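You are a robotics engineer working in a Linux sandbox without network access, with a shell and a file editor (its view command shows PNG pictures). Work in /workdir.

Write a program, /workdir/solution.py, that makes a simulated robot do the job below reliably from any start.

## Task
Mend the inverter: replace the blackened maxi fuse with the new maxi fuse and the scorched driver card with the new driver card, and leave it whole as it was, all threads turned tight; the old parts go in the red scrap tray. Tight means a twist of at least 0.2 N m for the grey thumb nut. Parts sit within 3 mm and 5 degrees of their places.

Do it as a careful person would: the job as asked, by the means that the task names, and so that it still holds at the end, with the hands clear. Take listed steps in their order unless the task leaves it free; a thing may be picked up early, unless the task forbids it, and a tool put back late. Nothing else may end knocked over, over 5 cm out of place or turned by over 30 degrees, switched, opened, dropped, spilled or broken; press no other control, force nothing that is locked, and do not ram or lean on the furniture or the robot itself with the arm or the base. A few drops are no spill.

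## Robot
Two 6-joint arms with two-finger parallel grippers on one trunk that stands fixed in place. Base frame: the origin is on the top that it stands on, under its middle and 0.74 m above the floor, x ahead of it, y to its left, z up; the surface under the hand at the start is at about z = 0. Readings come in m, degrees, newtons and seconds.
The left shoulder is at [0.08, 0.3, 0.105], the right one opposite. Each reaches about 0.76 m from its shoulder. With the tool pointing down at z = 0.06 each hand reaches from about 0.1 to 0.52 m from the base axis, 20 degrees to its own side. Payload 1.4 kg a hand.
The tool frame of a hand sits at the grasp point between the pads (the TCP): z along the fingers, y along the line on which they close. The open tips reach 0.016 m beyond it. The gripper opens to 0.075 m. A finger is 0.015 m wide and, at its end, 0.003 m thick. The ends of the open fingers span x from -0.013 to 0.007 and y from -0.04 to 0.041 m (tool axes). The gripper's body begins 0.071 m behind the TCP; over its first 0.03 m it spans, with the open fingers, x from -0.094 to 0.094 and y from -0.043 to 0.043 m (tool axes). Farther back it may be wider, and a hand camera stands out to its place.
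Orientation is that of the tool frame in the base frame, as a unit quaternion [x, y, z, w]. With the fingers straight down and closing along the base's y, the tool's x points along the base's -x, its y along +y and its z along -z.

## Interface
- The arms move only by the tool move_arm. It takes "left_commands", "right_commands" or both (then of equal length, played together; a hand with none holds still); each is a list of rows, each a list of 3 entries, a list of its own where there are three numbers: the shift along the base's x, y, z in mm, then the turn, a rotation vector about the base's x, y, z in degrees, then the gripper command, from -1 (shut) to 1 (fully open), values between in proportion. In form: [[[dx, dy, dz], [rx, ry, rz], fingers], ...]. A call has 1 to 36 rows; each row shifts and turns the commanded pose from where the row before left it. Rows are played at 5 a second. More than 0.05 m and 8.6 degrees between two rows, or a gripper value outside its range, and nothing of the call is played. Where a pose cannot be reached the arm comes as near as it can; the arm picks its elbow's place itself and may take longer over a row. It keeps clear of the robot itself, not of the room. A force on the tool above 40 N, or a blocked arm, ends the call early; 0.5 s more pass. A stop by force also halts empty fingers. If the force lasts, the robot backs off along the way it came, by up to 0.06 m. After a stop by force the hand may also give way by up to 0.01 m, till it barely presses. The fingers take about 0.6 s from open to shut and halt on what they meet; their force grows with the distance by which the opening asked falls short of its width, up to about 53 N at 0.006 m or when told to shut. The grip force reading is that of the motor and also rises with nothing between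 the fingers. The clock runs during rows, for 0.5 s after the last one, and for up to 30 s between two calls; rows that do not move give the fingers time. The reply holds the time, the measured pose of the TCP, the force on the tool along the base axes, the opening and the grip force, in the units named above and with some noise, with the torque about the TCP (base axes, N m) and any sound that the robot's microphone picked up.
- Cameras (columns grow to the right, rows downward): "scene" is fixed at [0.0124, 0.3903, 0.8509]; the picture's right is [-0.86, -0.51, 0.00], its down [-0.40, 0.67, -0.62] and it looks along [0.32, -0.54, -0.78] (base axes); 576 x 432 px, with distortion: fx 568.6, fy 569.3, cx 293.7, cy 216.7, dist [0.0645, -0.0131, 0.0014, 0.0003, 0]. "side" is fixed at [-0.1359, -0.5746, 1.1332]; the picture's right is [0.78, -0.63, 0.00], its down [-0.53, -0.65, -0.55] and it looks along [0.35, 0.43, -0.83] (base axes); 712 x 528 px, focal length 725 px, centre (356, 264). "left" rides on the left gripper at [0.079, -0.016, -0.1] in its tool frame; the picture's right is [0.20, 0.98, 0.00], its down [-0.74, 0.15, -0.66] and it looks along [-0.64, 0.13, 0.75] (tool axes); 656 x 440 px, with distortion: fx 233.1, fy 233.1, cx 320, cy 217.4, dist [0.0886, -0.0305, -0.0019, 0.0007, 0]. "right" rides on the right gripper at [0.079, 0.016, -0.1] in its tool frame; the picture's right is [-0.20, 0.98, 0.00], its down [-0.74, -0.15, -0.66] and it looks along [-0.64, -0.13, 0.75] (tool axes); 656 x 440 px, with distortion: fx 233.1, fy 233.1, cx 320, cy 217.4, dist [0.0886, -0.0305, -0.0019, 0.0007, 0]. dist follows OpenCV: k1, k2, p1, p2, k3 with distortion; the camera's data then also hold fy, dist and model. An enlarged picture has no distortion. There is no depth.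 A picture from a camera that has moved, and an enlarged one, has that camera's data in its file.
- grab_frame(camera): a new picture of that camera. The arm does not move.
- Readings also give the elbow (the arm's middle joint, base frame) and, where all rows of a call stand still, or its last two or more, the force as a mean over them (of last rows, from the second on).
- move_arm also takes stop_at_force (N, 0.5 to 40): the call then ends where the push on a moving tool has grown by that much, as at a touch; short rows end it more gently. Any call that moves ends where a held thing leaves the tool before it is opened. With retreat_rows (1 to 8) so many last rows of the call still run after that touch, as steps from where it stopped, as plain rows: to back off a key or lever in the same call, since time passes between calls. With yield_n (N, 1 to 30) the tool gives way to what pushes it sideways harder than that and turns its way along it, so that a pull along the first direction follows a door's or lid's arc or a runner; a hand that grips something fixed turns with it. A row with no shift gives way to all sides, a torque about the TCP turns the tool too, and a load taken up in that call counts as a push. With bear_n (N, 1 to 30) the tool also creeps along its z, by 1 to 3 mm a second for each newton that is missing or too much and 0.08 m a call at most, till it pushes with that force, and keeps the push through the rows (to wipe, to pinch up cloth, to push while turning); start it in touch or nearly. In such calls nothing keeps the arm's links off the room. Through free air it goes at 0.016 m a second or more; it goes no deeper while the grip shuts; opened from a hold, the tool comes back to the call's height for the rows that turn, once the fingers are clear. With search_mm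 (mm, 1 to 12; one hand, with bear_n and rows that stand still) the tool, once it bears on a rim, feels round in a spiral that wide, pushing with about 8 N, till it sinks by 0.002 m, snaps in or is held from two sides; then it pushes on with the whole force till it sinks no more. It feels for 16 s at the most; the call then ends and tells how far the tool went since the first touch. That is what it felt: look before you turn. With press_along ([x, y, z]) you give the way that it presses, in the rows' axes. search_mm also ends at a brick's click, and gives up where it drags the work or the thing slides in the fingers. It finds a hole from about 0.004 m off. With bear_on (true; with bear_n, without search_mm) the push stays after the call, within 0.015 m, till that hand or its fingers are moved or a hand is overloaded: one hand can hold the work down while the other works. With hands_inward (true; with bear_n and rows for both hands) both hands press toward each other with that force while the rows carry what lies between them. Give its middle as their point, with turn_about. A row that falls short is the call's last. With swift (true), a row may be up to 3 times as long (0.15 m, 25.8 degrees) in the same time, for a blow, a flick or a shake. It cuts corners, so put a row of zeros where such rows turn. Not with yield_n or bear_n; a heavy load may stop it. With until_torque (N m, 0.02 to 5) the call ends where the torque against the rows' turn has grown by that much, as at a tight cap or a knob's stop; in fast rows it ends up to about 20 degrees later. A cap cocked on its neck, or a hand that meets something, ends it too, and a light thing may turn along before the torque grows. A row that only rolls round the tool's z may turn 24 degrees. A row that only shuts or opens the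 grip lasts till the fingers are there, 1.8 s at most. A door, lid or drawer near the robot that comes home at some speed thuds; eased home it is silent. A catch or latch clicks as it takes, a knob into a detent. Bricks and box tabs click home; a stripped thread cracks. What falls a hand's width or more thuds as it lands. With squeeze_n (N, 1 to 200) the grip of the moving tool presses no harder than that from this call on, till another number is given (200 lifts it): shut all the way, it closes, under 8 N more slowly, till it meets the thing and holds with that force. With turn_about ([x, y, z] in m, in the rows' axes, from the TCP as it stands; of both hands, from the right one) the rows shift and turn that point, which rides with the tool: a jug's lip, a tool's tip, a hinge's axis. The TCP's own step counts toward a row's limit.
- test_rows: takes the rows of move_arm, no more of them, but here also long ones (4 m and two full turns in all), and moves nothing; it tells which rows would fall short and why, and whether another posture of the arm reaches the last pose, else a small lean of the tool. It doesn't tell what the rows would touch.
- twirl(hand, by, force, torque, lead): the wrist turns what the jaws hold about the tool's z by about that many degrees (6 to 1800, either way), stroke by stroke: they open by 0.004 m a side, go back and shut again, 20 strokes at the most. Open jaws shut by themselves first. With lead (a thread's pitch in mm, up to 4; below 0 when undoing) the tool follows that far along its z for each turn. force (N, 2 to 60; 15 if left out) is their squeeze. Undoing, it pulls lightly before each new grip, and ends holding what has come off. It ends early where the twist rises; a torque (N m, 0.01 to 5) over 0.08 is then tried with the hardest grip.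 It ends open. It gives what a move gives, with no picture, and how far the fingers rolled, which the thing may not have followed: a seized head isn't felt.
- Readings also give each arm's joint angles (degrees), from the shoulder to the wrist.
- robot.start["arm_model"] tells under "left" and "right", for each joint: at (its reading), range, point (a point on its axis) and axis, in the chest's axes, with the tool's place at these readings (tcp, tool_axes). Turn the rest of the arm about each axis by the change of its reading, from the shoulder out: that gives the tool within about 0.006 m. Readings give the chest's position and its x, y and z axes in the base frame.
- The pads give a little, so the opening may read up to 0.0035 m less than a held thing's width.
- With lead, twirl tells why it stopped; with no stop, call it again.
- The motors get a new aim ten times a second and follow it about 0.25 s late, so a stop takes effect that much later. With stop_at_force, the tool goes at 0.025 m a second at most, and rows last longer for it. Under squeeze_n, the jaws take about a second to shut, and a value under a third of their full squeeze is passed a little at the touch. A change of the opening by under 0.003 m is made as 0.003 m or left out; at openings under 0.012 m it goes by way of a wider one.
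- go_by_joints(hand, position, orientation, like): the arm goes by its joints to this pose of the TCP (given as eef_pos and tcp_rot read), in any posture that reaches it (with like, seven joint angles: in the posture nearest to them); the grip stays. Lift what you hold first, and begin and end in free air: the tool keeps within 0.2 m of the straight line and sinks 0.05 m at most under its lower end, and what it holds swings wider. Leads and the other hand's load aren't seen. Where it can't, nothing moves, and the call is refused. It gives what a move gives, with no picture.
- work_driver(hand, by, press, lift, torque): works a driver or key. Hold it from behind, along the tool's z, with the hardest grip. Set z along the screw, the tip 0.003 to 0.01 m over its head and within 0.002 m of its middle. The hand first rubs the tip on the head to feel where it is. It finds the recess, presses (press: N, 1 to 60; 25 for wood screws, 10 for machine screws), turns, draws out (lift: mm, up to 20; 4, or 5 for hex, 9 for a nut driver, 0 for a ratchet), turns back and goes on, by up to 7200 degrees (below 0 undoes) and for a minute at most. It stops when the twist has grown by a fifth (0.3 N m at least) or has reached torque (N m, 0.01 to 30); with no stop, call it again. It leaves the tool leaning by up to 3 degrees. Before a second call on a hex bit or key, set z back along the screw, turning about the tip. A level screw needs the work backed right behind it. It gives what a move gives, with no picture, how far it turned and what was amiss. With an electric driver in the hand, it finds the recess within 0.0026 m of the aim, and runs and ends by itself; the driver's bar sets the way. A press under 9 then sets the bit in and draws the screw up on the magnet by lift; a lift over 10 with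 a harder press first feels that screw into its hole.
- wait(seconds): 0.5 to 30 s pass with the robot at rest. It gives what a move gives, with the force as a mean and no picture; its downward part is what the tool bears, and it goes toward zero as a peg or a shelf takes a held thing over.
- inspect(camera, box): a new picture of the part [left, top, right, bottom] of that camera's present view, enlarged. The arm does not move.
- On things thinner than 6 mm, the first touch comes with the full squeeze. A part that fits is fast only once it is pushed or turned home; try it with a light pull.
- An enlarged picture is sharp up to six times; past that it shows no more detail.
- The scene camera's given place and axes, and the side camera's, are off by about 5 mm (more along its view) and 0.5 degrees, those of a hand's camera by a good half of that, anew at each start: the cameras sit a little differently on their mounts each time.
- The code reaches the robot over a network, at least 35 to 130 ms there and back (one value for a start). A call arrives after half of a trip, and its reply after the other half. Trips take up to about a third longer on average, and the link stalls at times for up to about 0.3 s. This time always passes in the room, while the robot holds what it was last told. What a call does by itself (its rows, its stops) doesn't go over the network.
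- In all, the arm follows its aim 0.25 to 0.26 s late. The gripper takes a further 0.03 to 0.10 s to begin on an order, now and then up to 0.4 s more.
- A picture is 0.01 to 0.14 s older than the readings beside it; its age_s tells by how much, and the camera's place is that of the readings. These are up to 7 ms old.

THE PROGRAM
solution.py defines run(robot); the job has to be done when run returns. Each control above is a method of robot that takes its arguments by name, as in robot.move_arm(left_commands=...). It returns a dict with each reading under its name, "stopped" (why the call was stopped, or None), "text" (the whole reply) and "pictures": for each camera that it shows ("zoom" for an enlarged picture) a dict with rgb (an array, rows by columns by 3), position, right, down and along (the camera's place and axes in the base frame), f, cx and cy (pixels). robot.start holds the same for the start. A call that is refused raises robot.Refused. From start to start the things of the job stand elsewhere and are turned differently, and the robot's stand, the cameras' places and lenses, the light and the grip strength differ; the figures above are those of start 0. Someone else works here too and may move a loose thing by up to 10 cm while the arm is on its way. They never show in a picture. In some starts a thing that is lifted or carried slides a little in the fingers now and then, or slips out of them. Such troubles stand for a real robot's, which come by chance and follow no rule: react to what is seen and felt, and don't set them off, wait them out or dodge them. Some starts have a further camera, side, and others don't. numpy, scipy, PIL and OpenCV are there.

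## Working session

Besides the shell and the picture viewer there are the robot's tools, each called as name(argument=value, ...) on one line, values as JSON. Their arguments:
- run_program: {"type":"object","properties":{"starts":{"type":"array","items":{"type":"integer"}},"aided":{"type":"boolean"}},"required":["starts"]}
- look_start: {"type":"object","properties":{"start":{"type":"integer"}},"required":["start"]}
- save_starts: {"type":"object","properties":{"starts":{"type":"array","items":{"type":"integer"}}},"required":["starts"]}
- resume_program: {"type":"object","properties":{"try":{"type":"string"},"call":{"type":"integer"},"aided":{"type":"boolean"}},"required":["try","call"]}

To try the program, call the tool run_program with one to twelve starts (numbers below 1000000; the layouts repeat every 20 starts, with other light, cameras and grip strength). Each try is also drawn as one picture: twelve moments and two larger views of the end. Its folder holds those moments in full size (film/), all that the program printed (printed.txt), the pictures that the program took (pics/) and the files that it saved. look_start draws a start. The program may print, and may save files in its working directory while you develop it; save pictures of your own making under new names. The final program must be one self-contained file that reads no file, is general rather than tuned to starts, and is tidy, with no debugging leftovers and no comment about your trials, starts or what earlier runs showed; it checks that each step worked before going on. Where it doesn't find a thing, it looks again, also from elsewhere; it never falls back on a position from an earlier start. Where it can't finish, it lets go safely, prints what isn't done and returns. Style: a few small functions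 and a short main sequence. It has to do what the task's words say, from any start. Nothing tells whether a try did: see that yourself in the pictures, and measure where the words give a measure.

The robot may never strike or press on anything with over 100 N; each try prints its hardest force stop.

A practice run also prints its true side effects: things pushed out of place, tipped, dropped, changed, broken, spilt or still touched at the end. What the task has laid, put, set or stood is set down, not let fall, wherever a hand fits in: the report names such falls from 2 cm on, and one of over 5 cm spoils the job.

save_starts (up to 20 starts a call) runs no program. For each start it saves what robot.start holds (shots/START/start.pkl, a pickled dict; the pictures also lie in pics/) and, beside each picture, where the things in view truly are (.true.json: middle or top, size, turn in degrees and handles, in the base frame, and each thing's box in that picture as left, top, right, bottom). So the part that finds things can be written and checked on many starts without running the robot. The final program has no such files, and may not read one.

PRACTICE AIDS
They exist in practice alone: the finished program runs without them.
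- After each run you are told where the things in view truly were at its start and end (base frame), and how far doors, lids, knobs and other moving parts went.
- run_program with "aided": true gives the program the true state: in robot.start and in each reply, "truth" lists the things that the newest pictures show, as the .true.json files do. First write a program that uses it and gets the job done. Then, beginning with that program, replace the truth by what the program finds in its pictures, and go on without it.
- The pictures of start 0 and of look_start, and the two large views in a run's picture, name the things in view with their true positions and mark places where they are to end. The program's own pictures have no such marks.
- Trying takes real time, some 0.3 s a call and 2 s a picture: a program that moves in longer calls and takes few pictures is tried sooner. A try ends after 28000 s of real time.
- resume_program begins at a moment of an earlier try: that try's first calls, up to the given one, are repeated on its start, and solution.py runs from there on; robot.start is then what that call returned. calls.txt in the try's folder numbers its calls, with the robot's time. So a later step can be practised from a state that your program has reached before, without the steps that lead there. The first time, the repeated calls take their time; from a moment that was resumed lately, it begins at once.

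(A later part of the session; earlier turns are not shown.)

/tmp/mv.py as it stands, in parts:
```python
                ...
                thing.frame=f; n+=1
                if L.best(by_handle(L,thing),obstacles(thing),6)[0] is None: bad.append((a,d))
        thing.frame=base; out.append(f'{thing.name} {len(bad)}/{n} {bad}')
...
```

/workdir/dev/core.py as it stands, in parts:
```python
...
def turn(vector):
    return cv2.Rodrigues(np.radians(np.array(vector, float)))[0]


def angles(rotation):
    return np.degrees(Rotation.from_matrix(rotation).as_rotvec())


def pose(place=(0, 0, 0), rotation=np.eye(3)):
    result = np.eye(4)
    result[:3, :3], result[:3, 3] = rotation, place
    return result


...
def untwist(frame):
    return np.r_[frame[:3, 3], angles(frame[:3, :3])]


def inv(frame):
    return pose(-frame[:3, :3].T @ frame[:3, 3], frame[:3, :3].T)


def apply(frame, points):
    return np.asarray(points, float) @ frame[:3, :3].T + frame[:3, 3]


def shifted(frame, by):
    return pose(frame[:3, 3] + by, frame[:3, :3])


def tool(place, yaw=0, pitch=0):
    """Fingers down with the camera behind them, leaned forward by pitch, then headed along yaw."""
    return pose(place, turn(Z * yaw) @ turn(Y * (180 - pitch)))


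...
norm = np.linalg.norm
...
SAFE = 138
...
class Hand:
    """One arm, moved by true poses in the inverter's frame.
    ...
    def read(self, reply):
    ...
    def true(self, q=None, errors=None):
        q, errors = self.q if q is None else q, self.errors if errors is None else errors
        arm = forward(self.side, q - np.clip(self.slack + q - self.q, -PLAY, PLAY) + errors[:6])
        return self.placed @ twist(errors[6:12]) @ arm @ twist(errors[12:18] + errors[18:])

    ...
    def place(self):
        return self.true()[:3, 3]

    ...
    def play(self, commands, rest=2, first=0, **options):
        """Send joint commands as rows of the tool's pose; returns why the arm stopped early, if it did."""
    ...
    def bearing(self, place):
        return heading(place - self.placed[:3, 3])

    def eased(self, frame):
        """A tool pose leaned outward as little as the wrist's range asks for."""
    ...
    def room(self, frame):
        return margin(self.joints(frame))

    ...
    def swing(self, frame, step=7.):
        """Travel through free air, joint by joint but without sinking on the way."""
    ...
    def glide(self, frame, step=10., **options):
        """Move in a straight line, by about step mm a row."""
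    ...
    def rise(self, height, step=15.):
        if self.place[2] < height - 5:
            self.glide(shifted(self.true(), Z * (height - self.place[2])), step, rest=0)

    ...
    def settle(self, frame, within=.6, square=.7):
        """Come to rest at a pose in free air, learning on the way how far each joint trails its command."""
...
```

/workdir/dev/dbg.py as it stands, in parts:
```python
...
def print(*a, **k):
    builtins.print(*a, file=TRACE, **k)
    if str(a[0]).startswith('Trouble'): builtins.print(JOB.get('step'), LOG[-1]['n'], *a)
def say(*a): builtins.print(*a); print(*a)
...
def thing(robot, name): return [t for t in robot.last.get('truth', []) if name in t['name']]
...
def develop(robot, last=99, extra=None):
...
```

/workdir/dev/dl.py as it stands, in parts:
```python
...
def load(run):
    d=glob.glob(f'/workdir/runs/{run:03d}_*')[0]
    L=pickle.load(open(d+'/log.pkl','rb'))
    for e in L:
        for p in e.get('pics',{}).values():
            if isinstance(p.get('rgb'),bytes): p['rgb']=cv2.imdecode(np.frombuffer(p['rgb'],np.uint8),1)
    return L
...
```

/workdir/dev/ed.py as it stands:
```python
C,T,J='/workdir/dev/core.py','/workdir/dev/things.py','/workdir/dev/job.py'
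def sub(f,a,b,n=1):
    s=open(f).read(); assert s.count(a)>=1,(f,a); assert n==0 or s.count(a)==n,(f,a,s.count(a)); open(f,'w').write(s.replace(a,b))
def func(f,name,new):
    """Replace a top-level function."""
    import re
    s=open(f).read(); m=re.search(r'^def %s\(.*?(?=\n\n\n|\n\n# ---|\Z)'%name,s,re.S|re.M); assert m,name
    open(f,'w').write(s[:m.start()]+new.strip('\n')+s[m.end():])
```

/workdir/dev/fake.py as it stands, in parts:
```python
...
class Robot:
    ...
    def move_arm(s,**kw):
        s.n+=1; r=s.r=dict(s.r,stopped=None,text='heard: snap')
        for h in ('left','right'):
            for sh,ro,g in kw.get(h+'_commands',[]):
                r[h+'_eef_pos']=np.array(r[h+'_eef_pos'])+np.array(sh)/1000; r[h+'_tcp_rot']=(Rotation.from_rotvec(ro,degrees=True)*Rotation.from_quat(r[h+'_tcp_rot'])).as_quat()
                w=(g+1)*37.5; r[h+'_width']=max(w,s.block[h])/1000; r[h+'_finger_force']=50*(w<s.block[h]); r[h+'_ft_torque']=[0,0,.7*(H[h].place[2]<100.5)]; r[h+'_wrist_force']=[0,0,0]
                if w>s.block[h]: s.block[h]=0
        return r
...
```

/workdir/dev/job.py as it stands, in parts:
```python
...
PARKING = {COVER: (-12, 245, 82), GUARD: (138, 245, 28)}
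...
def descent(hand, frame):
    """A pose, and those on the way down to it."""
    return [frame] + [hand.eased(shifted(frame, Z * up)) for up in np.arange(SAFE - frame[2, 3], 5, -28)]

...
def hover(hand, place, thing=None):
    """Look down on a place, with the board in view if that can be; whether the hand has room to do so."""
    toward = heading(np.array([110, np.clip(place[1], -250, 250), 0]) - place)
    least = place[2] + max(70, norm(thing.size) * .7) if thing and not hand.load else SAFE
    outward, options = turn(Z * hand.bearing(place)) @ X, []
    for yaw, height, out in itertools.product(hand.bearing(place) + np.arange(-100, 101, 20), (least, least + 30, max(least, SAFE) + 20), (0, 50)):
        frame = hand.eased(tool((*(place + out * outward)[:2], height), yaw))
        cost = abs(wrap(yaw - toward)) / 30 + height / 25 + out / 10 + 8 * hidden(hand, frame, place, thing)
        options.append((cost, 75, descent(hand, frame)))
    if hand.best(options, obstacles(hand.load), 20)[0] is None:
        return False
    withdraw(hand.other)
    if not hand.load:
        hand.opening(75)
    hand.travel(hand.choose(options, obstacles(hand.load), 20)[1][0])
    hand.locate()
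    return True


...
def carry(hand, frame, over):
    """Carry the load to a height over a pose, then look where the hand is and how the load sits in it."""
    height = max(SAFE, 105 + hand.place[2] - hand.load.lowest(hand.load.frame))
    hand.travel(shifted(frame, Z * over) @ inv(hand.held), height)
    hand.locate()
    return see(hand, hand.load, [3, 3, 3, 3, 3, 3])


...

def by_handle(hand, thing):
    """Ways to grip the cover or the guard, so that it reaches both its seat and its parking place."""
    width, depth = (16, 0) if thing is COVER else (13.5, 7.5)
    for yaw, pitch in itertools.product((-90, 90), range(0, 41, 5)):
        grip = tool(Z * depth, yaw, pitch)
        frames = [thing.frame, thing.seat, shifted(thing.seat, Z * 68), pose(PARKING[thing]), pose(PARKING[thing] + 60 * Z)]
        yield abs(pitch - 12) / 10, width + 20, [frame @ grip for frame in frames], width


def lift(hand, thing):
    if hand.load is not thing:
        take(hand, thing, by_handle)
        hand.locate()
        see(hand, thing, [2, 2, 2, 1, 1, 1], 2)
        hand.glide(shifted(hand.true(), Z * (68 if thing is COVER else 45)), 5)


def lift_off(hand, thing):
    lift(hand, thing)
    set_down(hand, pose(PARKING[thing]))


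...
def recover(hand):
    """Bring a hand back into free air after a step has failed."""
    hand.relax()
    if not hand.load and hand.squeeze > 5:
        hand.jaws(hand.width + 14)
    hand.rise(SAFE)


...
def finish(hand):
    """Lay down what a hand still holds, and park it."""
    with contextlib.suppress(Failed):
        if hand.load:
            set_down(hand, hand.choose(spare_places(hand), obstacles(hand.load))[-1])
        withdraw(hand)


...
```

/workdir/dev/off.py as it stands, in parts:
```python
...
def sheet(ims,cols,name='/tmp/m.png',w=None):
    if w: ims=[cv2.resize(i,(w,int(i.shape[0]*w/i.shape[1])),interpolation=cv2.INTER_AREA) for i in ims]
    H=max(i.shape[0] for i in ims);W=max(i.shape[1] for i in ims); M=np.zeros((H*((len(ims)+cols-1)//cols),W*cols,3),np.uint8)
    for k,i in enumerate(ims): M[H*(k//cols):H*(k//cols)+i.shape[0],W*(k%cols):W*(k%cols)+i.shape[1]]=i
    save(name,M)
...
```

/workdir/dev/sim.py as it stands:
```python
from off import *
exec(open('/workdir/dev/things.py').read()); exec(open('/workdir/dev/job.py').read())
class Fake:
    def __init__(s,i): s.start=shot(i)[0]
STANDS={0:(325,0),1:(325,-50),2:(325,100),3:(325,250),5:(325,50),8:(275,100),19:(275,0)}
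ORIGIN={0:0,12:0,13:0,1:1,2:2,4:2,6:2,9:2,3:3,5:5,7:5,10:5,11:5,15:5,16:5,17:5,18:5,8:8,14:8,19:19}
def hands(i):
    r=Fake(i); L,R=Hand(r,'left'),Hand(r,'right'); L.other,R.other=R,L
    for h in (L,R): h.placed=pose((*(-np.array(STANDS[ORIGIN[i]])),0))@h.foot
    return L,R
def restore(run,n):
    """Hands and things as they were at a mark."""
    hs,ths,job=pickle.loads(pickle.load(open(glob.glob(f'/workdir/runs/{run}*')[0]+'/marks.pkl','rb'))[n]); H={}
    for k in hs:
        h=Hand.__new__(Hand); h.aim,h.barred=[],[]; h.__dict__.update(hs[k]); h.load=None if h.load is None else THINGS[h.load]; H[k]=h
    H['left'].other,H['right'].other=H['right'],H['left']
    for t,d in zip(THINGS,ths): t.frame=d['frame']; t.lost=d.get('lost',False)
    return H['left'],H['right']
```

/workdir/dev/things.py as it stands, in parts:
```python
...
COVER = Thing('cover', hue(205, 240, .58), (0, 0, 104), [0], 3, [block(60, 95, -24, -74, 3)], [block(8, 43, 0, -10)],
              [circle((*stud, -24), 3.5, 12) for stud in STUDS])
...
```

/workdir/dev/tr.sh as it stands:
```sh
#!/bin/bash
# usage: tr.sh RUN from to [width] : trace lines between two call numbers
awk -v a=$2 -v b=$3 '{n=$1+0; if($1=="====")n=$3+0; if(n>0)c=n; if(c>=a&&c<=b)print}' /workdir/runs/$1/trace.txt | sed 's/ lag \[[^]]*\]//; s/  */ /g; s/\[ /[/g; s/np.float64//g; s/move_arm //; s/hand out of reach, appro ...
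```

```bash
cd /workdir && export PYTHONPATH=$PYTHONPATH:/workdir/dev && cat > /tmp/e2.py <<'EOF'
from ed import *
func(J, 'by_handle', '''
def by_handle(hand, thing):
    """Ways to grip the cover or the guard so that it reaches its parking place; the cheapest reach its seat too."""
    width, depth = (16, 0) if thing is COVER else (13.5, 7.5)
    for yaw, pitch in itertools.product((-90, 90), range(-20, 41, 5)):
        grip, cost = tool(Z * depth, yaw, pitch), abs(pitch - 12) / 10
        frames = descent(hand, thing.frame @ grip) + descent(hand, pose(PARKING[thing]) @ grip)
        high = shifted(thing.seat, 68 * Z) @ grip
        lean = norm(untwist(inv(high) @ hand.eased(high)))
        yield cost + lean / 2, width + 20, frames + [thing.seat @ grip, hand.eased(high)], width
        yield cost + 12, width + 20, frames, width


def above(hand, frame, height):
    """The tool's pose that has the middle of the load's underside at a height over where it is at a pose."""
    target, underside = hand.eased(shifted(frame, Z * height) @ inv(hand.held)), 2 * hand.load.middle
    return shifted(target, apply(frame, underside) + Z * height - apply(target @ hand.held, underside))
''')
sub(J, "        hand.glide(shifted(hand.true(), Z * (68 if thing is COVER else 45)), 5)", "        hand.glide(above(hand, thing.frame, 68 if thing is COVER else 45), 5)")
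sub(J, '''    lift(hand, thing)
    carry(hand, thing.seat, 66 if thing is COVER else 22)
    hand.settle(shifted(thing.seat, Z * (66 if thing is COVER else 22)) @ inv(hand.held), 1, .7)
''', '''    lift(hand, thing)
    if hand.room(thing.seat @ inv(hand.held)) < 0:
        lift_off(hand, thing)
        lift(hand, thing)
    height = 66 if thing is COVER else 22
    carry(hand, thing.seat, height)
    hand.settle(above(hand, thing.seat, height), 1, .7)
''')
EOF
python3 /tmp/e2.py && sed -i 's/if L.best(by_handle(L,thing),obstacles(thing),6)\[0\] is None: bad.append((a,d))/o=L.best(by_handle(L,thing),obstacles(thing),6)[0]\n                if o is None or o[0]>11: bad.append((a,d,"park" if o else "NONE"))/' /tmp/mv.py && python3 /tmp/mv.py 2>&1 | grep -v nut | cut -c1-260
```

```text
0 (325, 0)
   guard 0/13 []
   cover 0/17 []
1 (325, -50)
   guard 0/11 []
   cover 0/16 []
2 (325, 100)
   guard 0/13 []
   cover 0/17 []
3 (325, 250)
   guard 0/11 []
   cover 0/17 []
5 (325, 50)
   guard 0/12 []
   cover 0/18 []
8 (275, 100)
   guard 0/12 []
   cover 5/17 [(80, 95, 'park'), (140, 95, 'park'), (160, 95, 'park'), (180, 95, 'park'), (200, 95, 'NONE')]
19 (275, 0)
   guard 0/11 []
   cover 3/17 [(140, 95, 'park'), (160, 95, 'NONE'), (180, 95, 'NONE')]
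```

```bash
cd /workdir && export PYTHONPATH=$PYTHONPATH:/workdir/dev && ./mk.sh dev/core.py dev/things.py dev/job.py dev/dbg.py dev/r.py && python3 dev/lint.py solution.py; (python3 dev/fake.py 0 2>&1 | tail -12 | cut -c1-900) & (python3 dev/fake.py 3 2>&1 | tail -12| cut -c1-900); wait
```

```text
unused ['run']
get_ready True 8 0.8s | survey True 33 2.0s | take_off True 58 0.8s | take_off True 56 0.8s | take_off True 56 0.8s | take_off True 55 0.7s | lift_off True 12 0.2s | lift_off True 12 0.2s | scrap True 26 0.6s | fit_new True 32 0.8s | scrap True 24 0.6s | fit_new True 31 0.6s | put_back True 15 0.3s | put_back True 16 0.3s | screw_on True 77 0.8s | screw_on True 77 0.8s | screw_on True 77 0.8s | screw_on True 77 0.8s | The inverter is mended.
get_ready True 8 0.8s | survey True 32 4.3s | take_off True 57 0.7s | take_off True 55 0.7s | take_off True 57 0.9s | take_off True 55 0.8s | lift_off True 13 0.3s | lift_off True 12 0.3s | scrap True 25 0.8s | fit_new True 32 1.0s | scrap True 25 0.7s | fit_new True 44 6.1s | put_back True 15 0.3s | put_back True 15 0.3s | screw_on True 77 0.6s | screw_on True 77 0.6s | screw_on True 78 0.6s | screw_on True 77 0.7s | The inverter is mended.
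```

```bash
cd /workdir && export PYTHONPATH=$PYTHONPATH:/workdir/dev && (python3 dev/replay.py old 033_start45 033_start57 033_start60 2>&1 | cut -c1-150) ; python3 dev/replay.py cover 033_start41 033_start45 2>&1 | cut -c1-150
```

```text
45 465 track old 0.23 new 0.44 err [ 1.7 -0.5  0.7] moved [-3.2 -8.  -8.9] 0.4s
45 580 track old 0.68 new 0.71 err [-2.6  3.2  5. ] moved [-1.1  0.1  0.2] 0.5s
57 474 track old 0.84 new 0.89 err [-1.3 -2.5  4.3] moved [-0.2  0.2  0.1] 0.4s
57 596 track old 0.68 new 0.67 err [-0.9  3.3  5.1] moved [ 0.3 -0.  -0.1] 0.5s
60 527 track old 0.45 new 0.45 err [ 3.  -0.3  1.6] moved [-0.  0.  0.] 0.4s
60 727 track old 0.57 new 0.76 err [-1.3  3.   4.9] moved [-4.   5.4  0.4] 0.5s
41 432 track old 0.81 new 0.83 err [-0.9 -0.6  0.8] moved [0. 0. 0.] 0.6s
41 442 track old 0.81 new 0.83 err [-1.2 -1.   0.2] moved [ 0.  -0.1  0. ] 0.6s
41 448 track old 0.86 new 0.86 err [ 0.4  0.3 -0.6] moved [-0.  0.  0.] 0.5s
41 837 track old 0.82 new 0.82 err [-0.  -0.3  0.8] moved [-0.  0.  0.] 0.5s
41 842 track old 0.82 new 0.82 err [-0.5 -0.4  0.7] moved [0. 0. 0.] 0.5s
41 850 lying old 0.26 new 0.26 err [11.   0.2 -0.7] moved [ 0.3  0.  -0.7] 0.5s
41 853 lying old 0.38 new 0.78 err [-0.7  1.6  1.3] moved [-14.9   0.5   1.3] 0.5s
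41 860 lying old 0.66 new 0.78 err [-0.1  1.  -0.8] moved [ 0.5 -0.5 -0.8] 0.5s
41 863 lying old 0.26 new 0.26 err [10.  -2.3 -0.6] moved [ 0.2  0.  -0.6] 0.5s
41 870 lying old 0.12 new 0.13 err [22.4 -0.3 -6.8] moved [ 3.5 -4.3 -6.8] 0.5s
41 876 lying old 0.82 new 0.82 err [-0.2  1.   1.1] moved [-0.5 -0.   1.1] 0.5s
41 880 track old 0.80 new 0.81 err [-0.2  0.1  0.9] moved [-0.  0.  0.] 0.5s
41 885 track old 0.80 new 0.79 err [-0.4  0.3  0.7] moved [0. 0. 0.] 0.5s
41 891 track old 0.77 new 0.78 err [-0.2 -1.6  0.6] moved [ 0.1 -1.8  0.1] 0.5s
41 900 track old 0.82 new 0.82 err [ 0.  -0.1  1.8] moved [ 0. -0.  0.] 0.6s
45 376 track old 0.85 new 0.84 err [-0.8  0.1  0.4] moved [ 0. -0. -0.] 0.7s
45 386 track old 0.81 new 0.81 err [-0.6  0.6  0.4] moved [ 0. -0.  0.] 0.6s
45 392 track old 0.81 new 0.81 err [ 0.4 -0.  -0. ] moved [ 0. -0.  0.] 0.5s
45 677 track old 0.56 new 0.21 err [-19.1  25.9  16.2] moved [-19.6  25.6  16.2] 0.5s
45 681 lying old 0.79 new 0.80 err [-0.4  0.7  0.8] moved [-0.3 -0.   0.8] 0.5s
45 685 track old 0.85 new 0.85 err [ 0.3 -0.2 -0.7] moved [-0. -0.  0.] 0.5s
45 690 track old 0.78 new 0.79 err [-0.6  0.2 -0.6] moved [0. 0. 0.] 0.5s
45 696 track old 0.82 new 0.81 err [-1.  -0.2 -0.3] moved [0.  0.1 0. ] 0.5s
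45 706 track old 0.82 new 0.82 err [-1.1  0.5  1.1] moved [-0. -0.  0.] 0.6s
```

```bash
cd /workdir && export PYTHONPATH=$PYTHONPATH:/workdir/dev && python3 - <<'EOF'
from sim import *
ims=pickle.load(open('/tmp/ims.pkl','rb'))
sheet([ims[k] for k in (5,6,7,8,9,10)],3,520)
EOF
grep -n "^def sheet" -A8 dev/off.py; dev/tr.sh 033_start41 835 880 170
```

```text
20:def sheet(ims,cols,name='/tmp/m.png',w=None):
21-    if w: ims=[cv2.resize(i,(w,int(i.shape[0]*w/i.shape[1])),interpolation=cv2.INTER_AREA) for i in ims]
22-    H=max(i.shape[0] for i in ims);W=max(i.shape[1] for i in ims); M=np.zeros((H*((len(ims)+cols-1)//cols),W*cols,3),np.uint8)
23-    for k,i in enumerate(ims): M[H*(k//cols):H*(k//cols)+i.shape[0],W*(k%cols):W*(k%cols)+i.shape[1]]=i
24-    save(name,M)
25-def overlay(th,p,frame,fingers=(),k=1,col=(0,255,255),im=None):
26-    ok=th.visible(apply(inv(frame),p.frame[:3,3]),[Solid(apply(inv(frame),f)) for f in fingers])
27-    return draw(p,apply(frame,th.wires[ok,:3]),col,im,k)
28-def fingers_of(h): return [apply(h['true'],finger(h['width'],s,(16,8,-8,-30,-45))) for s in (-1,1)]
835 travel l p[-18.7 247.8 112.1] e[0.3 -0.2 0.1][-0.1 -0.5 -0. ] F [3.4 -0.3 3.6] w 35.8 0.1
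836 fix l 156 [-0.6 -0.2 0. 0. 0. -0. ]
837 seen cover 0.82 [-20.2 247.7 82.8 -0. -0.3 0.1] change [-1. -0.3 0.8] [-0. -0.3 0.1]
838 glide l p[-20.7 248.1 100.4] e[-0.7 0.4 -0.4][0.1 -0. -0. ] F [-1.2 -0.1 2.4] w 35.8 0.1
838 settle True l p[-20.7 248.1 100.4] e[-0.7 0.4 -0.4][0.1 -0. -0. ] F [-1.2 -0.1 2.4] w 35.8 0.1
839 glide l p[-21.4 248.3 81.6] e[-1.4 0.7 -1.2][0.1 0.2 -0. ] F [-0.5 -0.1 2.9] w 35.8 0.0
840 jaws 0 l p[-20.1 247.9 81.3] F [0.1 -0.2 4.2] w 15.7 58.9
841 fix l 132 [-0.3 -0.2 0.1 0. -0. -0. ]
842 seen cover 0.82 [-20.6 247.6 82.7 0. -0.2 0.2] change [-0.3 0.3 -0.1] [0.1 0.1 0. ]
843 !! stopped in row 13 (left hand): the held thing left the tool; the commanded pose is now the measured one
Trouble: the cover has slipped from the fingers.
847 jaws 14 l p[-21.3 247.6 140.3] F [-0.3 -0.4 0. ] w 14.0 0.0
chose gap 20.0 cost 8.5 75 yaw -3 pitch 8 [-21.6 247.6 210.6] 
848 travel l p[-21.3 247.9 209.7] e[0.3 0.3 -0.9][0.1 0.3 -0.3] F [-3.4 0.4 -5.2] w 75.0 0.0
849 fix l 160 [0.8 0.5 -1.2 -0.1 -0.1 -0.2]
850 seen cover 0.26 [-7.6 247.5 81.8 -0.5 5.8 -1.6] change [10.3 -0.4 37. ] [-0.5 5.8 -1.6]
chose gap 20.0 cost 8.5 75 yaw -2 pitch 8 [-11.3 247.2 210.6] 
851 travel l p[-11.4 247.1 208.7] e[-0.1 -0.1 -2. ][0.1 0.4 0.3] F [-5.7 0.6 -5.4] w 75.0 0.0
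852 fix l 151 [-0.7 -0.1 0. 0.1 -0.1 0.1]
853 seen cover 0.38 [-7.4 247.9 82. 0.4 0.6 0.4] change [3.5 0.9 37. ] [0.4 0.6 0.4]
856 travel l p[-74.9 357.1 150. ] e[-0.3 -0.1 0. ][0.3 -0.2 -0.1] F [3. -1.4 2.4] w 75.0 0.0
chose gap 20.0 cost 8.6 75 yaw 6 pitch 6 [-14.6 180.1 208.6] 
858 travel l p[-16.7 178.7 205.9] e[-2.1 -1.4 -2.7][0.1 0.1 -0.5] F [-5. 2.8 -5.7] w 75.0 0.1
859 fix l 227 [0.7 0.2 -0.3 -0. -0. -0. ]
860 seen cover 0.66 [-23.1 248.8 82. -0.4 -0.9 -0.1] change [-7.9 68.4 39. ] [-0.4 -0.9 -0.1]
chose gap 20.0 cost 8.5 75 yaw -3 pitch 8 [-22.5 248.5 210.6] 
861 travel l p[-24. 250.3 211.4] e[-1.5 1.8 0.8][0.1 0. 0.5] F [3.1 -1.6 4.4] w 75.0 0.1
862 fix l 167 [-0.2 0.1 -0.4 -0.1 -0.1 0. ]
863 seen cover 0.26 [-9.6 241.4 81.8 5.1 4.2 -1. ] change [10.2 -3.9 37. ] [5.1 4.2 -1. ]
chose gap 20.0 cost 5.5 75 yaw -1 pitch 0 [30. 240. 138.] 
865 travel l p[28.7 239.5 136.3] e[-1.3 -0.5 -1.7][0.2 0.5 0.3] F [-5.6 1.6 -3.7] w 75.0 0.1
866 fix l 147 [-0.7 -0.3 0.7 0.2 -0. -0. ]
chose gap 20.0 cost 8.4 75 yaw -1 pitch 8 [13.3 246. 208.6] 
868 travel l p[11.7 245.3 209.2] e[-1.6 -0.7 0.5][-0.1 0. 0.3] F [-0.7 -0.2 -2.7] w 75.0 0.1
869 fix l 160 [-0. 0.5 -0.1 -0.1 0. 0.2]
870 seen cover 0.12 [-0.6 252.7 81.9 -3.3 3.5 -16.6] change [-16.4 4.9 39. ] [-3.3 3.5 -16.6]
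chose gap 20.0 cost 5.7 75 yaw 7 pitch 0 [-100. 240. 138.] 
871 travel l p[-100.5 240.7 138.2] e[-0.5 0.7 0.2][-0.2 -0.1 -0.1] F [3.6 -0.9 3. ] w 75.0 0.0
872 fix l 98 [0.6 0.5 1. 0. -0.1 -0.1]
chose gap 20.0 cost 8.6 75 yaw -7 pitch 8 [-48.9 241.3 208.6] 
874 travel l p[-48.9 242.6 206.3] e[-0.1 1.3 -2.3][0.1 0.3 0.1] F [-4.6 0.3 -4.1] w 75.0 0.0
875 fix l 129 [-0.2 -0.1 -1.2 -0. 0. 0. ]
876 seen cover 0.82 [-21.6 248. 82. 0. 0. 0.4] change [27.2 6.7 39. ] [0. 0. 0.4]
chose gap 6.0 cost 0.3 36 yaw -90 pitch 15 [-21.6 248. 82. ] (16,)
878 travel l p[-22.8 247.5 111.3] e[-1.1 -0.5 -0.7][0. 0.1 -0.2] F [2.3 -0.2 1.2] w 36.0 0.1
879 fix l 160 [-0.7 -0.4 0.5 0.1 0. 0. ]
880 seen cover 0.80 [-22.4 247.1 82.9 0. -0.3 0.4] change [-0.6 -0.9 0.9] [0. -0.3 -0. ]Traceback (most recent call last):
  File "<stdin>", line 3, in <module>
  File "/workdir/dev/off.py", line 24, in sheet
    save(name,M)
    ~~~~^^^^^^^^
  File "/workdir/dev/dl.py", line 17, in save
    def save(name,rgb): cv2.imwrite(name,np.ascontiguousarray(rgb[...,::-1]))
                        ~~~~~~~~~~~^^^^^^^^^^^^^^^^^^^^^^^^^^^^^^^^^^^^^^^^^^
cv2.error: OpenCV(4.12.0) :-1: error: (-5:Bad argument) in function 'imwrite'
> Overload resolution failed:
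>  - Expected 'filename' to be a str or path-like object
>  - Expected 'filename' to be a str or path-like object
```

View /tmp/m.png

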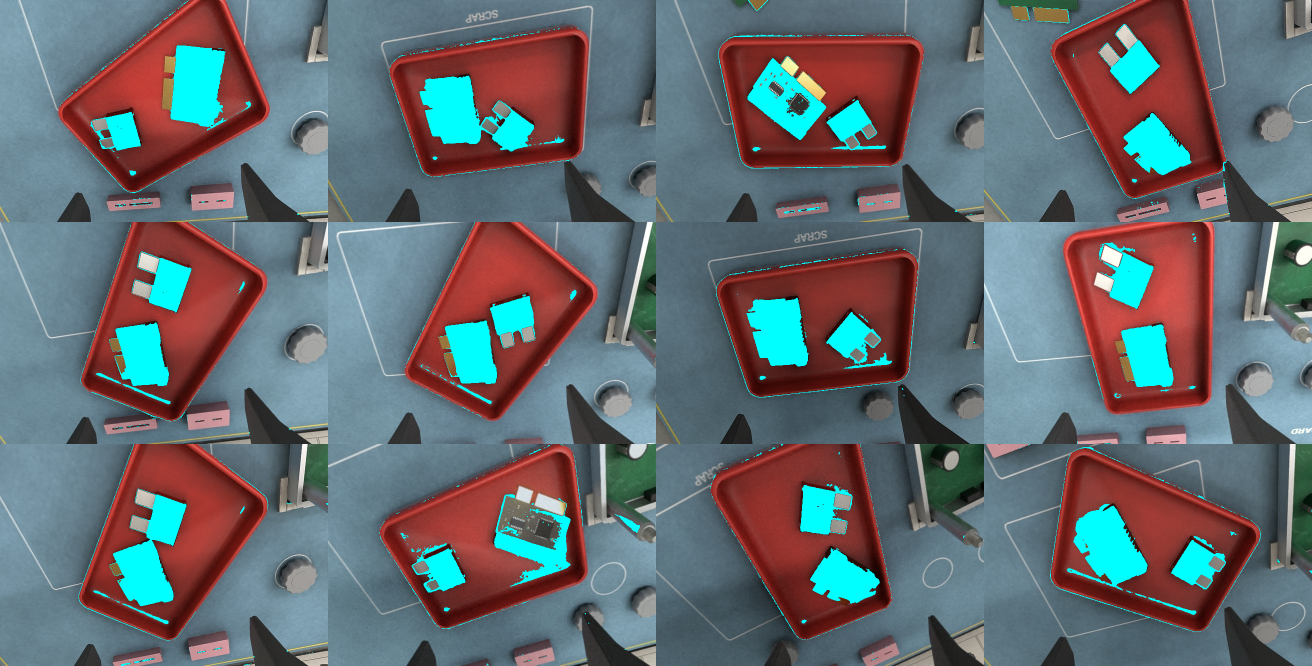

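```bash
cd /workdir && export PYTHONPATH=$PYTHONPATH:/workdir/dev && python3 - <<'EOF'
from sim import *
ims=pickle.load(open('/tmp/ims.pkl','rb'))
sheet([ims[k] for k in (5,6,7,8,9,10)],3,w=480)
EOF
```

```text
(no output)
```

View /tmp/m.png

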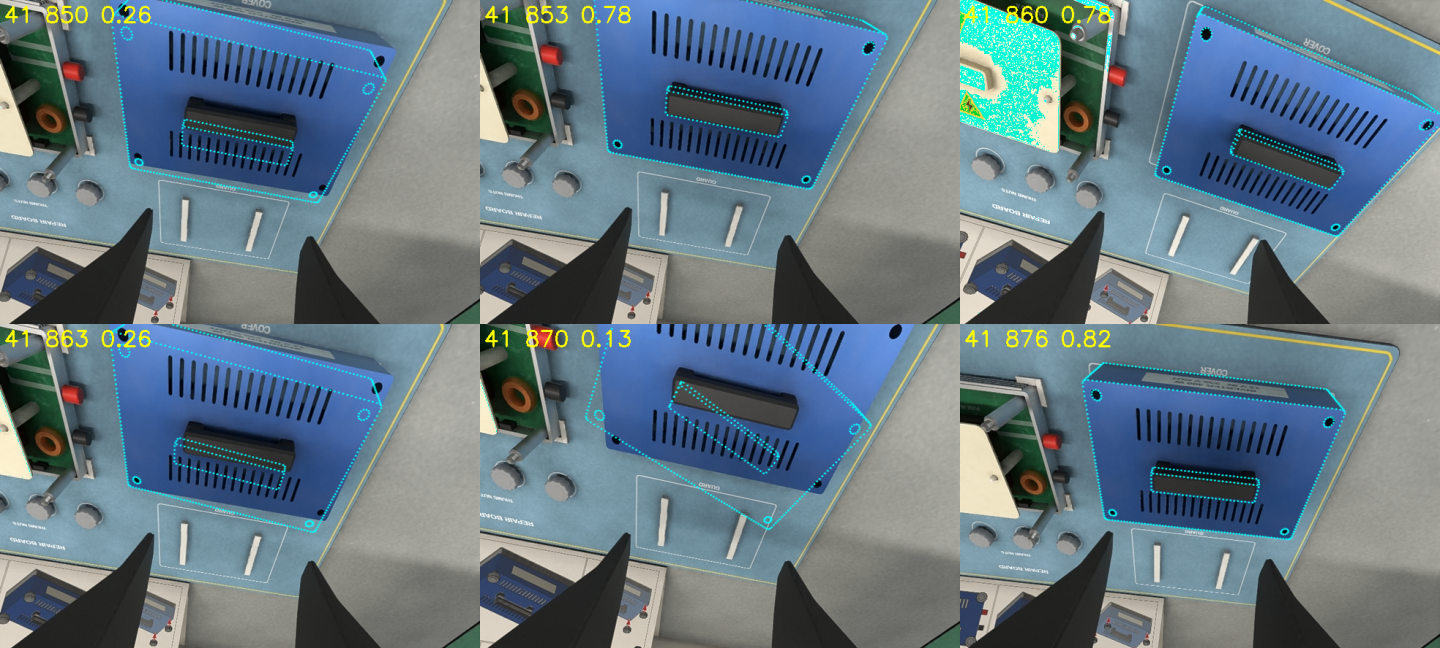

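```bash
cd /workdir && export PYTHONPATH=$PYTHONPATH:/workdir/dev && python3 - <<'EOF'
from ed import *
sub(J, '''    outward, options = turn(Z * hand.bearing(place)) @ X, []
''', '''    back = pose(X * max(0, norm(thing.size) - 70) / 4) if thing else pose()
    outward, options = turn(Z * hand.bearing(place)) @ X, []
''')
sub(J, "frame = hand.eased(tool((*(place + out * outward)[:2], height), yaw))", "frame = hand.eased(tool((*(place + out * outward)[:2], height), yaw) @ back)")
EOF
(python3 dev/replay.py nut 033_start56 2>&1 | cut -c1-120 | tail -22) & (python3 dev/replay.py tray 033_start41 033_start45 033_start63 2>&1 | cut -c1-120; python3 dev/replay.py new 033_start41 2>&1 | cut -c1-120 | head -12); wait; head -5 runs/033_start41/printed.txt; python3 - <<'EOF'
import pickle
S=pickle.load(open('/workdir/shots/0/start.pkl','rb')); print([k for k in S])
EOF
```

```text
56 124 track old 0.57 new 0.60 err [1.7 0.6 3.5] moved [ 0.4 -0.2 -0.3] 0.4s
56 218 track old 0.65 new 0.64 err [-0.2 -0.4  1.5] moved [ 0.7 -0.  -0.4] 0.4s
56 308 track old 0.67 new 0.67 err [-0.8  0.5  3. ] moved [-0.3 -0.1  0.3] 0.4s
56 391 track old 0.68 new 0.66 err [0.1 0.8 2.9] moved [-0.4  0.1  0.1] 0.4s
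56 831 track old 0.77 new 0.77 err [0.6 0.2 2. ] moved [ 0.2 -0.  -0.2] 0.4s
56 843 track old 0.73 new 0.74 err [1.  0.5 3.4] moved [ 0.5 -0.2 -0.5] 0.4s
56 927 track old 0.86 new 0.84 err [-0.2 -0.6  4.4] moved [-0.3  0.2  0.3] 0.4s
56 938 track old 0.61 new 0.61 err [2.2 0.3 1.4] moved [ 0.5 -0.1 -0.5] 0.4s
56 1050 track old 0.80 new 0.80 err [-0.  -0.3  2.8] moved [ 0.1  0.  -0.2] 0.4s
56 1058 track old 0.71 new 0.71 err [1.5 1.8 4. ] moved [ 0.3  0.2 -0.3] 0.4s
56 1153 track old 0.00 new 0.00 err [-33.1 -83.1   3. ] moved [0. 0. 0.] 0.4s
56 1159 lying old -0.11 new -0.12 err [-98.1 -79.7   3. ] moved [ -1.  -11.8   0. ] 0.4s
56 1165 lying old 0.05 new 0.00 err [99.  -2.1  4.7] moved [-6.8 13.5 72.7] 0.4s
56 1171 track old 0.00 new 0.00 err [103.   0.   4.] moved [0. 0. 0.] 0.4s
56 1177 lying old 0.01 new 0.20 err [-31.2 -66.4   3. ] moved [-2.6 -2.5  0. ] 0.4s
56 1189 lying old -0.06 new 0.07 err [-52.  -66.    4.7] moved [-16.2  25.9  72.7] 0.4s
56 1197 lying old 0.95 new 0.95 err [ 0.4 -0.3  3. ] moved [0. 0. 0.] 0.4s
41 32 lying old 0.84 new 0.86 err [ 0.5  0.9 -3.7] moved [-0.4 -0.4 -3.2] 0.5s
41 515 track old 0.74 new 0.66 err [ 0.9  2.7 -7.3] moved [ 1.6 -0.5 -1.7] 0.5s
41 635 track old 0.77 new 0.86 err [ 0.8  0.7 -3. ] moved [-1.1 -0.4 -1.1] 0.5s
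45 32 lying old 0.77 new 0.84 err [ 3.   0.7 -4.4] moved [ 2.4  1.  -3.9] 0.5s
45 461 track old 0.85 new 0.85 err [ 0.6  0.3 -0.9] moved [ 0. -0.  0.] 0.4s
45 575 track old 0.77 new 0.81 err [ 3.2 -0.9 -4.1] moved [ 2.4 -1.3 -4. ] 0.5s
63 32 lying old 0.88 new 0.88 err [ 0.3  0.2 -0.2] moved [-0.1 -0.   0.3] 0.5s
63 451 track old 0.91 new 0.91 err [ 1.   0.6 -1.1] moved [ 0.  0. -0.] 0.5s
63 598 track old 0.85 new 0.83 err [ 1.2  0.8 -0.5] moved [-0. -0.  0.] 0.5s
41 41 lying old 0.74 new 0.74 err [ 6.5  0.9 -0.5] moved [-0.   0.   0.1] 0.3s
41 50 lying old 0.80 new 0.79 err [-3.7  1.3  0.9] moved [-0.3 -0.1  0.7] 0.7s
41 536 track old 0.83 new 0.83 err [ 7.3  0.4 -0.9] moved [ 0. -0. -0.] 0.3s
41 545 track old 0.77 new 0.78 err [0.  7.  5.8] moved [ 0.  -0.1 -0.4] 0.3s
41 550 track old 0.88 new 0.62 err [-0.7  6.6  5. ] moved [0.1 0.1 0. ] 0.3s
41 552 track old 0.83 new 0.66 err [-1.9  4.6  5.8] moved [-0.4 -0.6 -0.2] 0.3s
41 554 track old 0.69 new 0.48 err [-3.8  3.3  5.1] moved [-1.9 -2.3 -0.7] 0.3s
41 563 track old 0.58 new 0.42 err [-3.9  3.5  4.7] moved [-0.9 -1.  -0.3] 0.3s
41 573 track old 0.75 new 0.67 err [-3.   2.9  4. ] moved [-0.  -0.2  0.2] 0.3s
41 578 track old 0.81 new 0.80 err [-0.7  0.1  7.4] moved [-0.1  0.3  0.5] 0.3s
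41 588 track old 0.81 new 0.79 err [-0.9 -0.9  6.4] moved [-0.3  1.2  1.9] 0.3s
41 605 track old 0.68 new 0.67 err [-1.8 -1.4  6.7] moved [-0.3  1.2  1.6] 0.3s
13 844 Trouble: the cover has slipped from the fingers.
done 1352 2011.4 cpu 63
['stopped', 'text', 'time', 'left_eef_pos', 'left_tcp_rot', 'left_wrist_force', 'left_ft_torque', 'left_width', 'left_finger_force', 'left_joint angles', 'left_elbow', 'right_eef_pos', 'right_tcp_rot', 'right_wrist_force', 'right_ft_torque', 'right_width', 'right_finger_force', 'right_joint angles', 'right_elbow', 'chest position', 'chest axes', 'pictures', 'arm_model']
```

```bash
cd /workdir && export PYTHONPATH=$PYTHONPATH:/workdir/dev && python3 - <<'EOF'
import pickle
fp={}
for i in range(20):
    S=pickle.load(open(f'/workdir/shots/{i}/start.pkl','rb')); fp[i]=[round(float(x),4) for x in S['pictures']['scene']['position']]
open('dev/drop.py','w').write('''
# ---- development only: let go of the load on purpose, to practise finding it again
PRINTS = %r
EVENTS = {}
def letgo(h):
    rows = [[[0, 0, 0], [0, 0, 0], min(1, h.span / 37.5 - 1 + .45)]] * 4 + [[[0, 0, 0], [0, 0, 0], -1]] * 5
    say('DROP', JOB['step'], h.robot.n, h.load.name, h.load.place.round())
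    h.read(h.robot.move_arm(**{h.name + '_commands': rows})); h.play([])
_travel = Hand.travel
def travel(h, frame, height=SAFE):
    ev = EVENTS.get(JOB.get('step'))
    if h.load and ev and ev[0] in ('*', h.name[0]):
        del EVENTS[JOB['step']]
        if ev[1] == 0:
            if h.load not in PARKING: h.rise(min(height, h.place[2] + 30))
        else:
            h.rise(height); a = h.true(); p = a[:3, 3] + ev[1] * (frame[:3, 3] - a[:3, 3]); p[2] = max(a[2, 3], p[2])
            h.swing(pose(p, turn(ev[1] * angles(frame[:3, :3] @ a[:3, :3].T)) @ a[:3, :3]))
        letgo(h)
    _travel(h, frame, height)
Hand.travel = travel
def attempt(hands, step, *arguments):
    for _ in range(3):
        try:
            step(*arguments); return True
        except Failed as trouble:
            print(f'Trouble: {trouble}.')
            for hand in sorted(hands, key=lambda hand: -hand.place[2]):
                with contextlib.suppress(Failed): recover(hand)
    say('SKIP', JOB['step'])
    for hand in hands:
        if hand.load: finish(hand)
    return JOB['step'] not in (0, 6, 7, 12, 13)
def with_drops(robot, table, **k):
    p = np.array(robot.start['pictures']['scene']['position']); i = min(PRINTS, key=lambda i: norm(p - PRINTS[i]))
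    EVENTS.update(table[i]); develop(robot, **k)
''' % fp)
open('dev/r_drop.py','w').write('''
def run(robot):
    A = '*'
    with_drops(robot, {
        0: {2: (A, 0), 7: (A, 0), 8: (A, .7), 9: ('r', 0), 14: (A, 0)},
        1: {3: (A, .5), 6: (A, 0), 10: (A, .7), 11: ('r', 0), 15: (A, .5)},
        2: {4: (A, .8), 9: ('l', .3), 10: (A, .5), 12: (A, .4), 16: (A, 0)},
        3: {5: (A, 0), 8: (A, .6), 11: ('l', .3), 12: (A, 0), 17: (A, .9)},
        5: {2: (A, .8), 10: (A, 0), 9: ('r', .7), 13: (A, .3), 14: (A, .6)},
        8: {3: (A, 0), 8: (A, .8), 11: ('r', .7), 15: (A, 0), 13: (A, 0)},
        19: {4: (A, 0), 7: (A, .7), 8: (A, 0), 9: ('r', .3), 16: (A, .3)},
        4: {5: (A, .6), 6: (A, .8), 10: (A, .9), 11: ('r', .3), 17: (A, 0)},
        7: {2: (A, .4), 7: (A, 0), 9: ('l', 0), 10: (A, .6), 14: (A, 0)},
        12: {3: (A, .9), 6: (A, 0), 8: (A, .5), 11: ('l', 0), 16: (A, 0)},
        14: {4: (A, .5), 9: ('r', 0), 11: ('r', 0), 12: (A, 0), 15: (A, 0)},
        17: {5: (A, .9), 9: ('r', .9), 11: ('l', .7), 12: (A, .9), 17: (A, .3)}})
''')
print(fp[0],fp[1])
EOF
./mk.sh dev/core.py dev/things.py dev/job.py dev/dbg.py dev/drop.py dev/r_drop.py && python3 dev/lint.py solution.py; python3 dev/fake.py 8 | cut -c1-900; for f in core things job; do cp dev/$f.py /tmp/${f}_034.py; done
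```

```text
[0.0124, 0.3903, 0.8509] [0.005, 0.4706, 0.7976]
unused ['run']
get_ready True 8 0.5s | survey True 39 3.8s | take_off True 58 0.6s | take_off True 56 0.5s | take_off True 56 0.5s | take_off True 55 0.4s | lift_off True 12 0.2s | lift_off True 12 0.2s | scrap True 26 0.5s | fit_new True 44 2.6s | scrap True 24 0.5s | fit_new True 31 0.5s | put_back True 15 0.2s | put_back True 15 0.2s | screw_on True 77 0.6s | screw_on True 77 0.7s | screw_on True 77 0.7s | screw_on True 77 0.7s | The inverter is mended.
```

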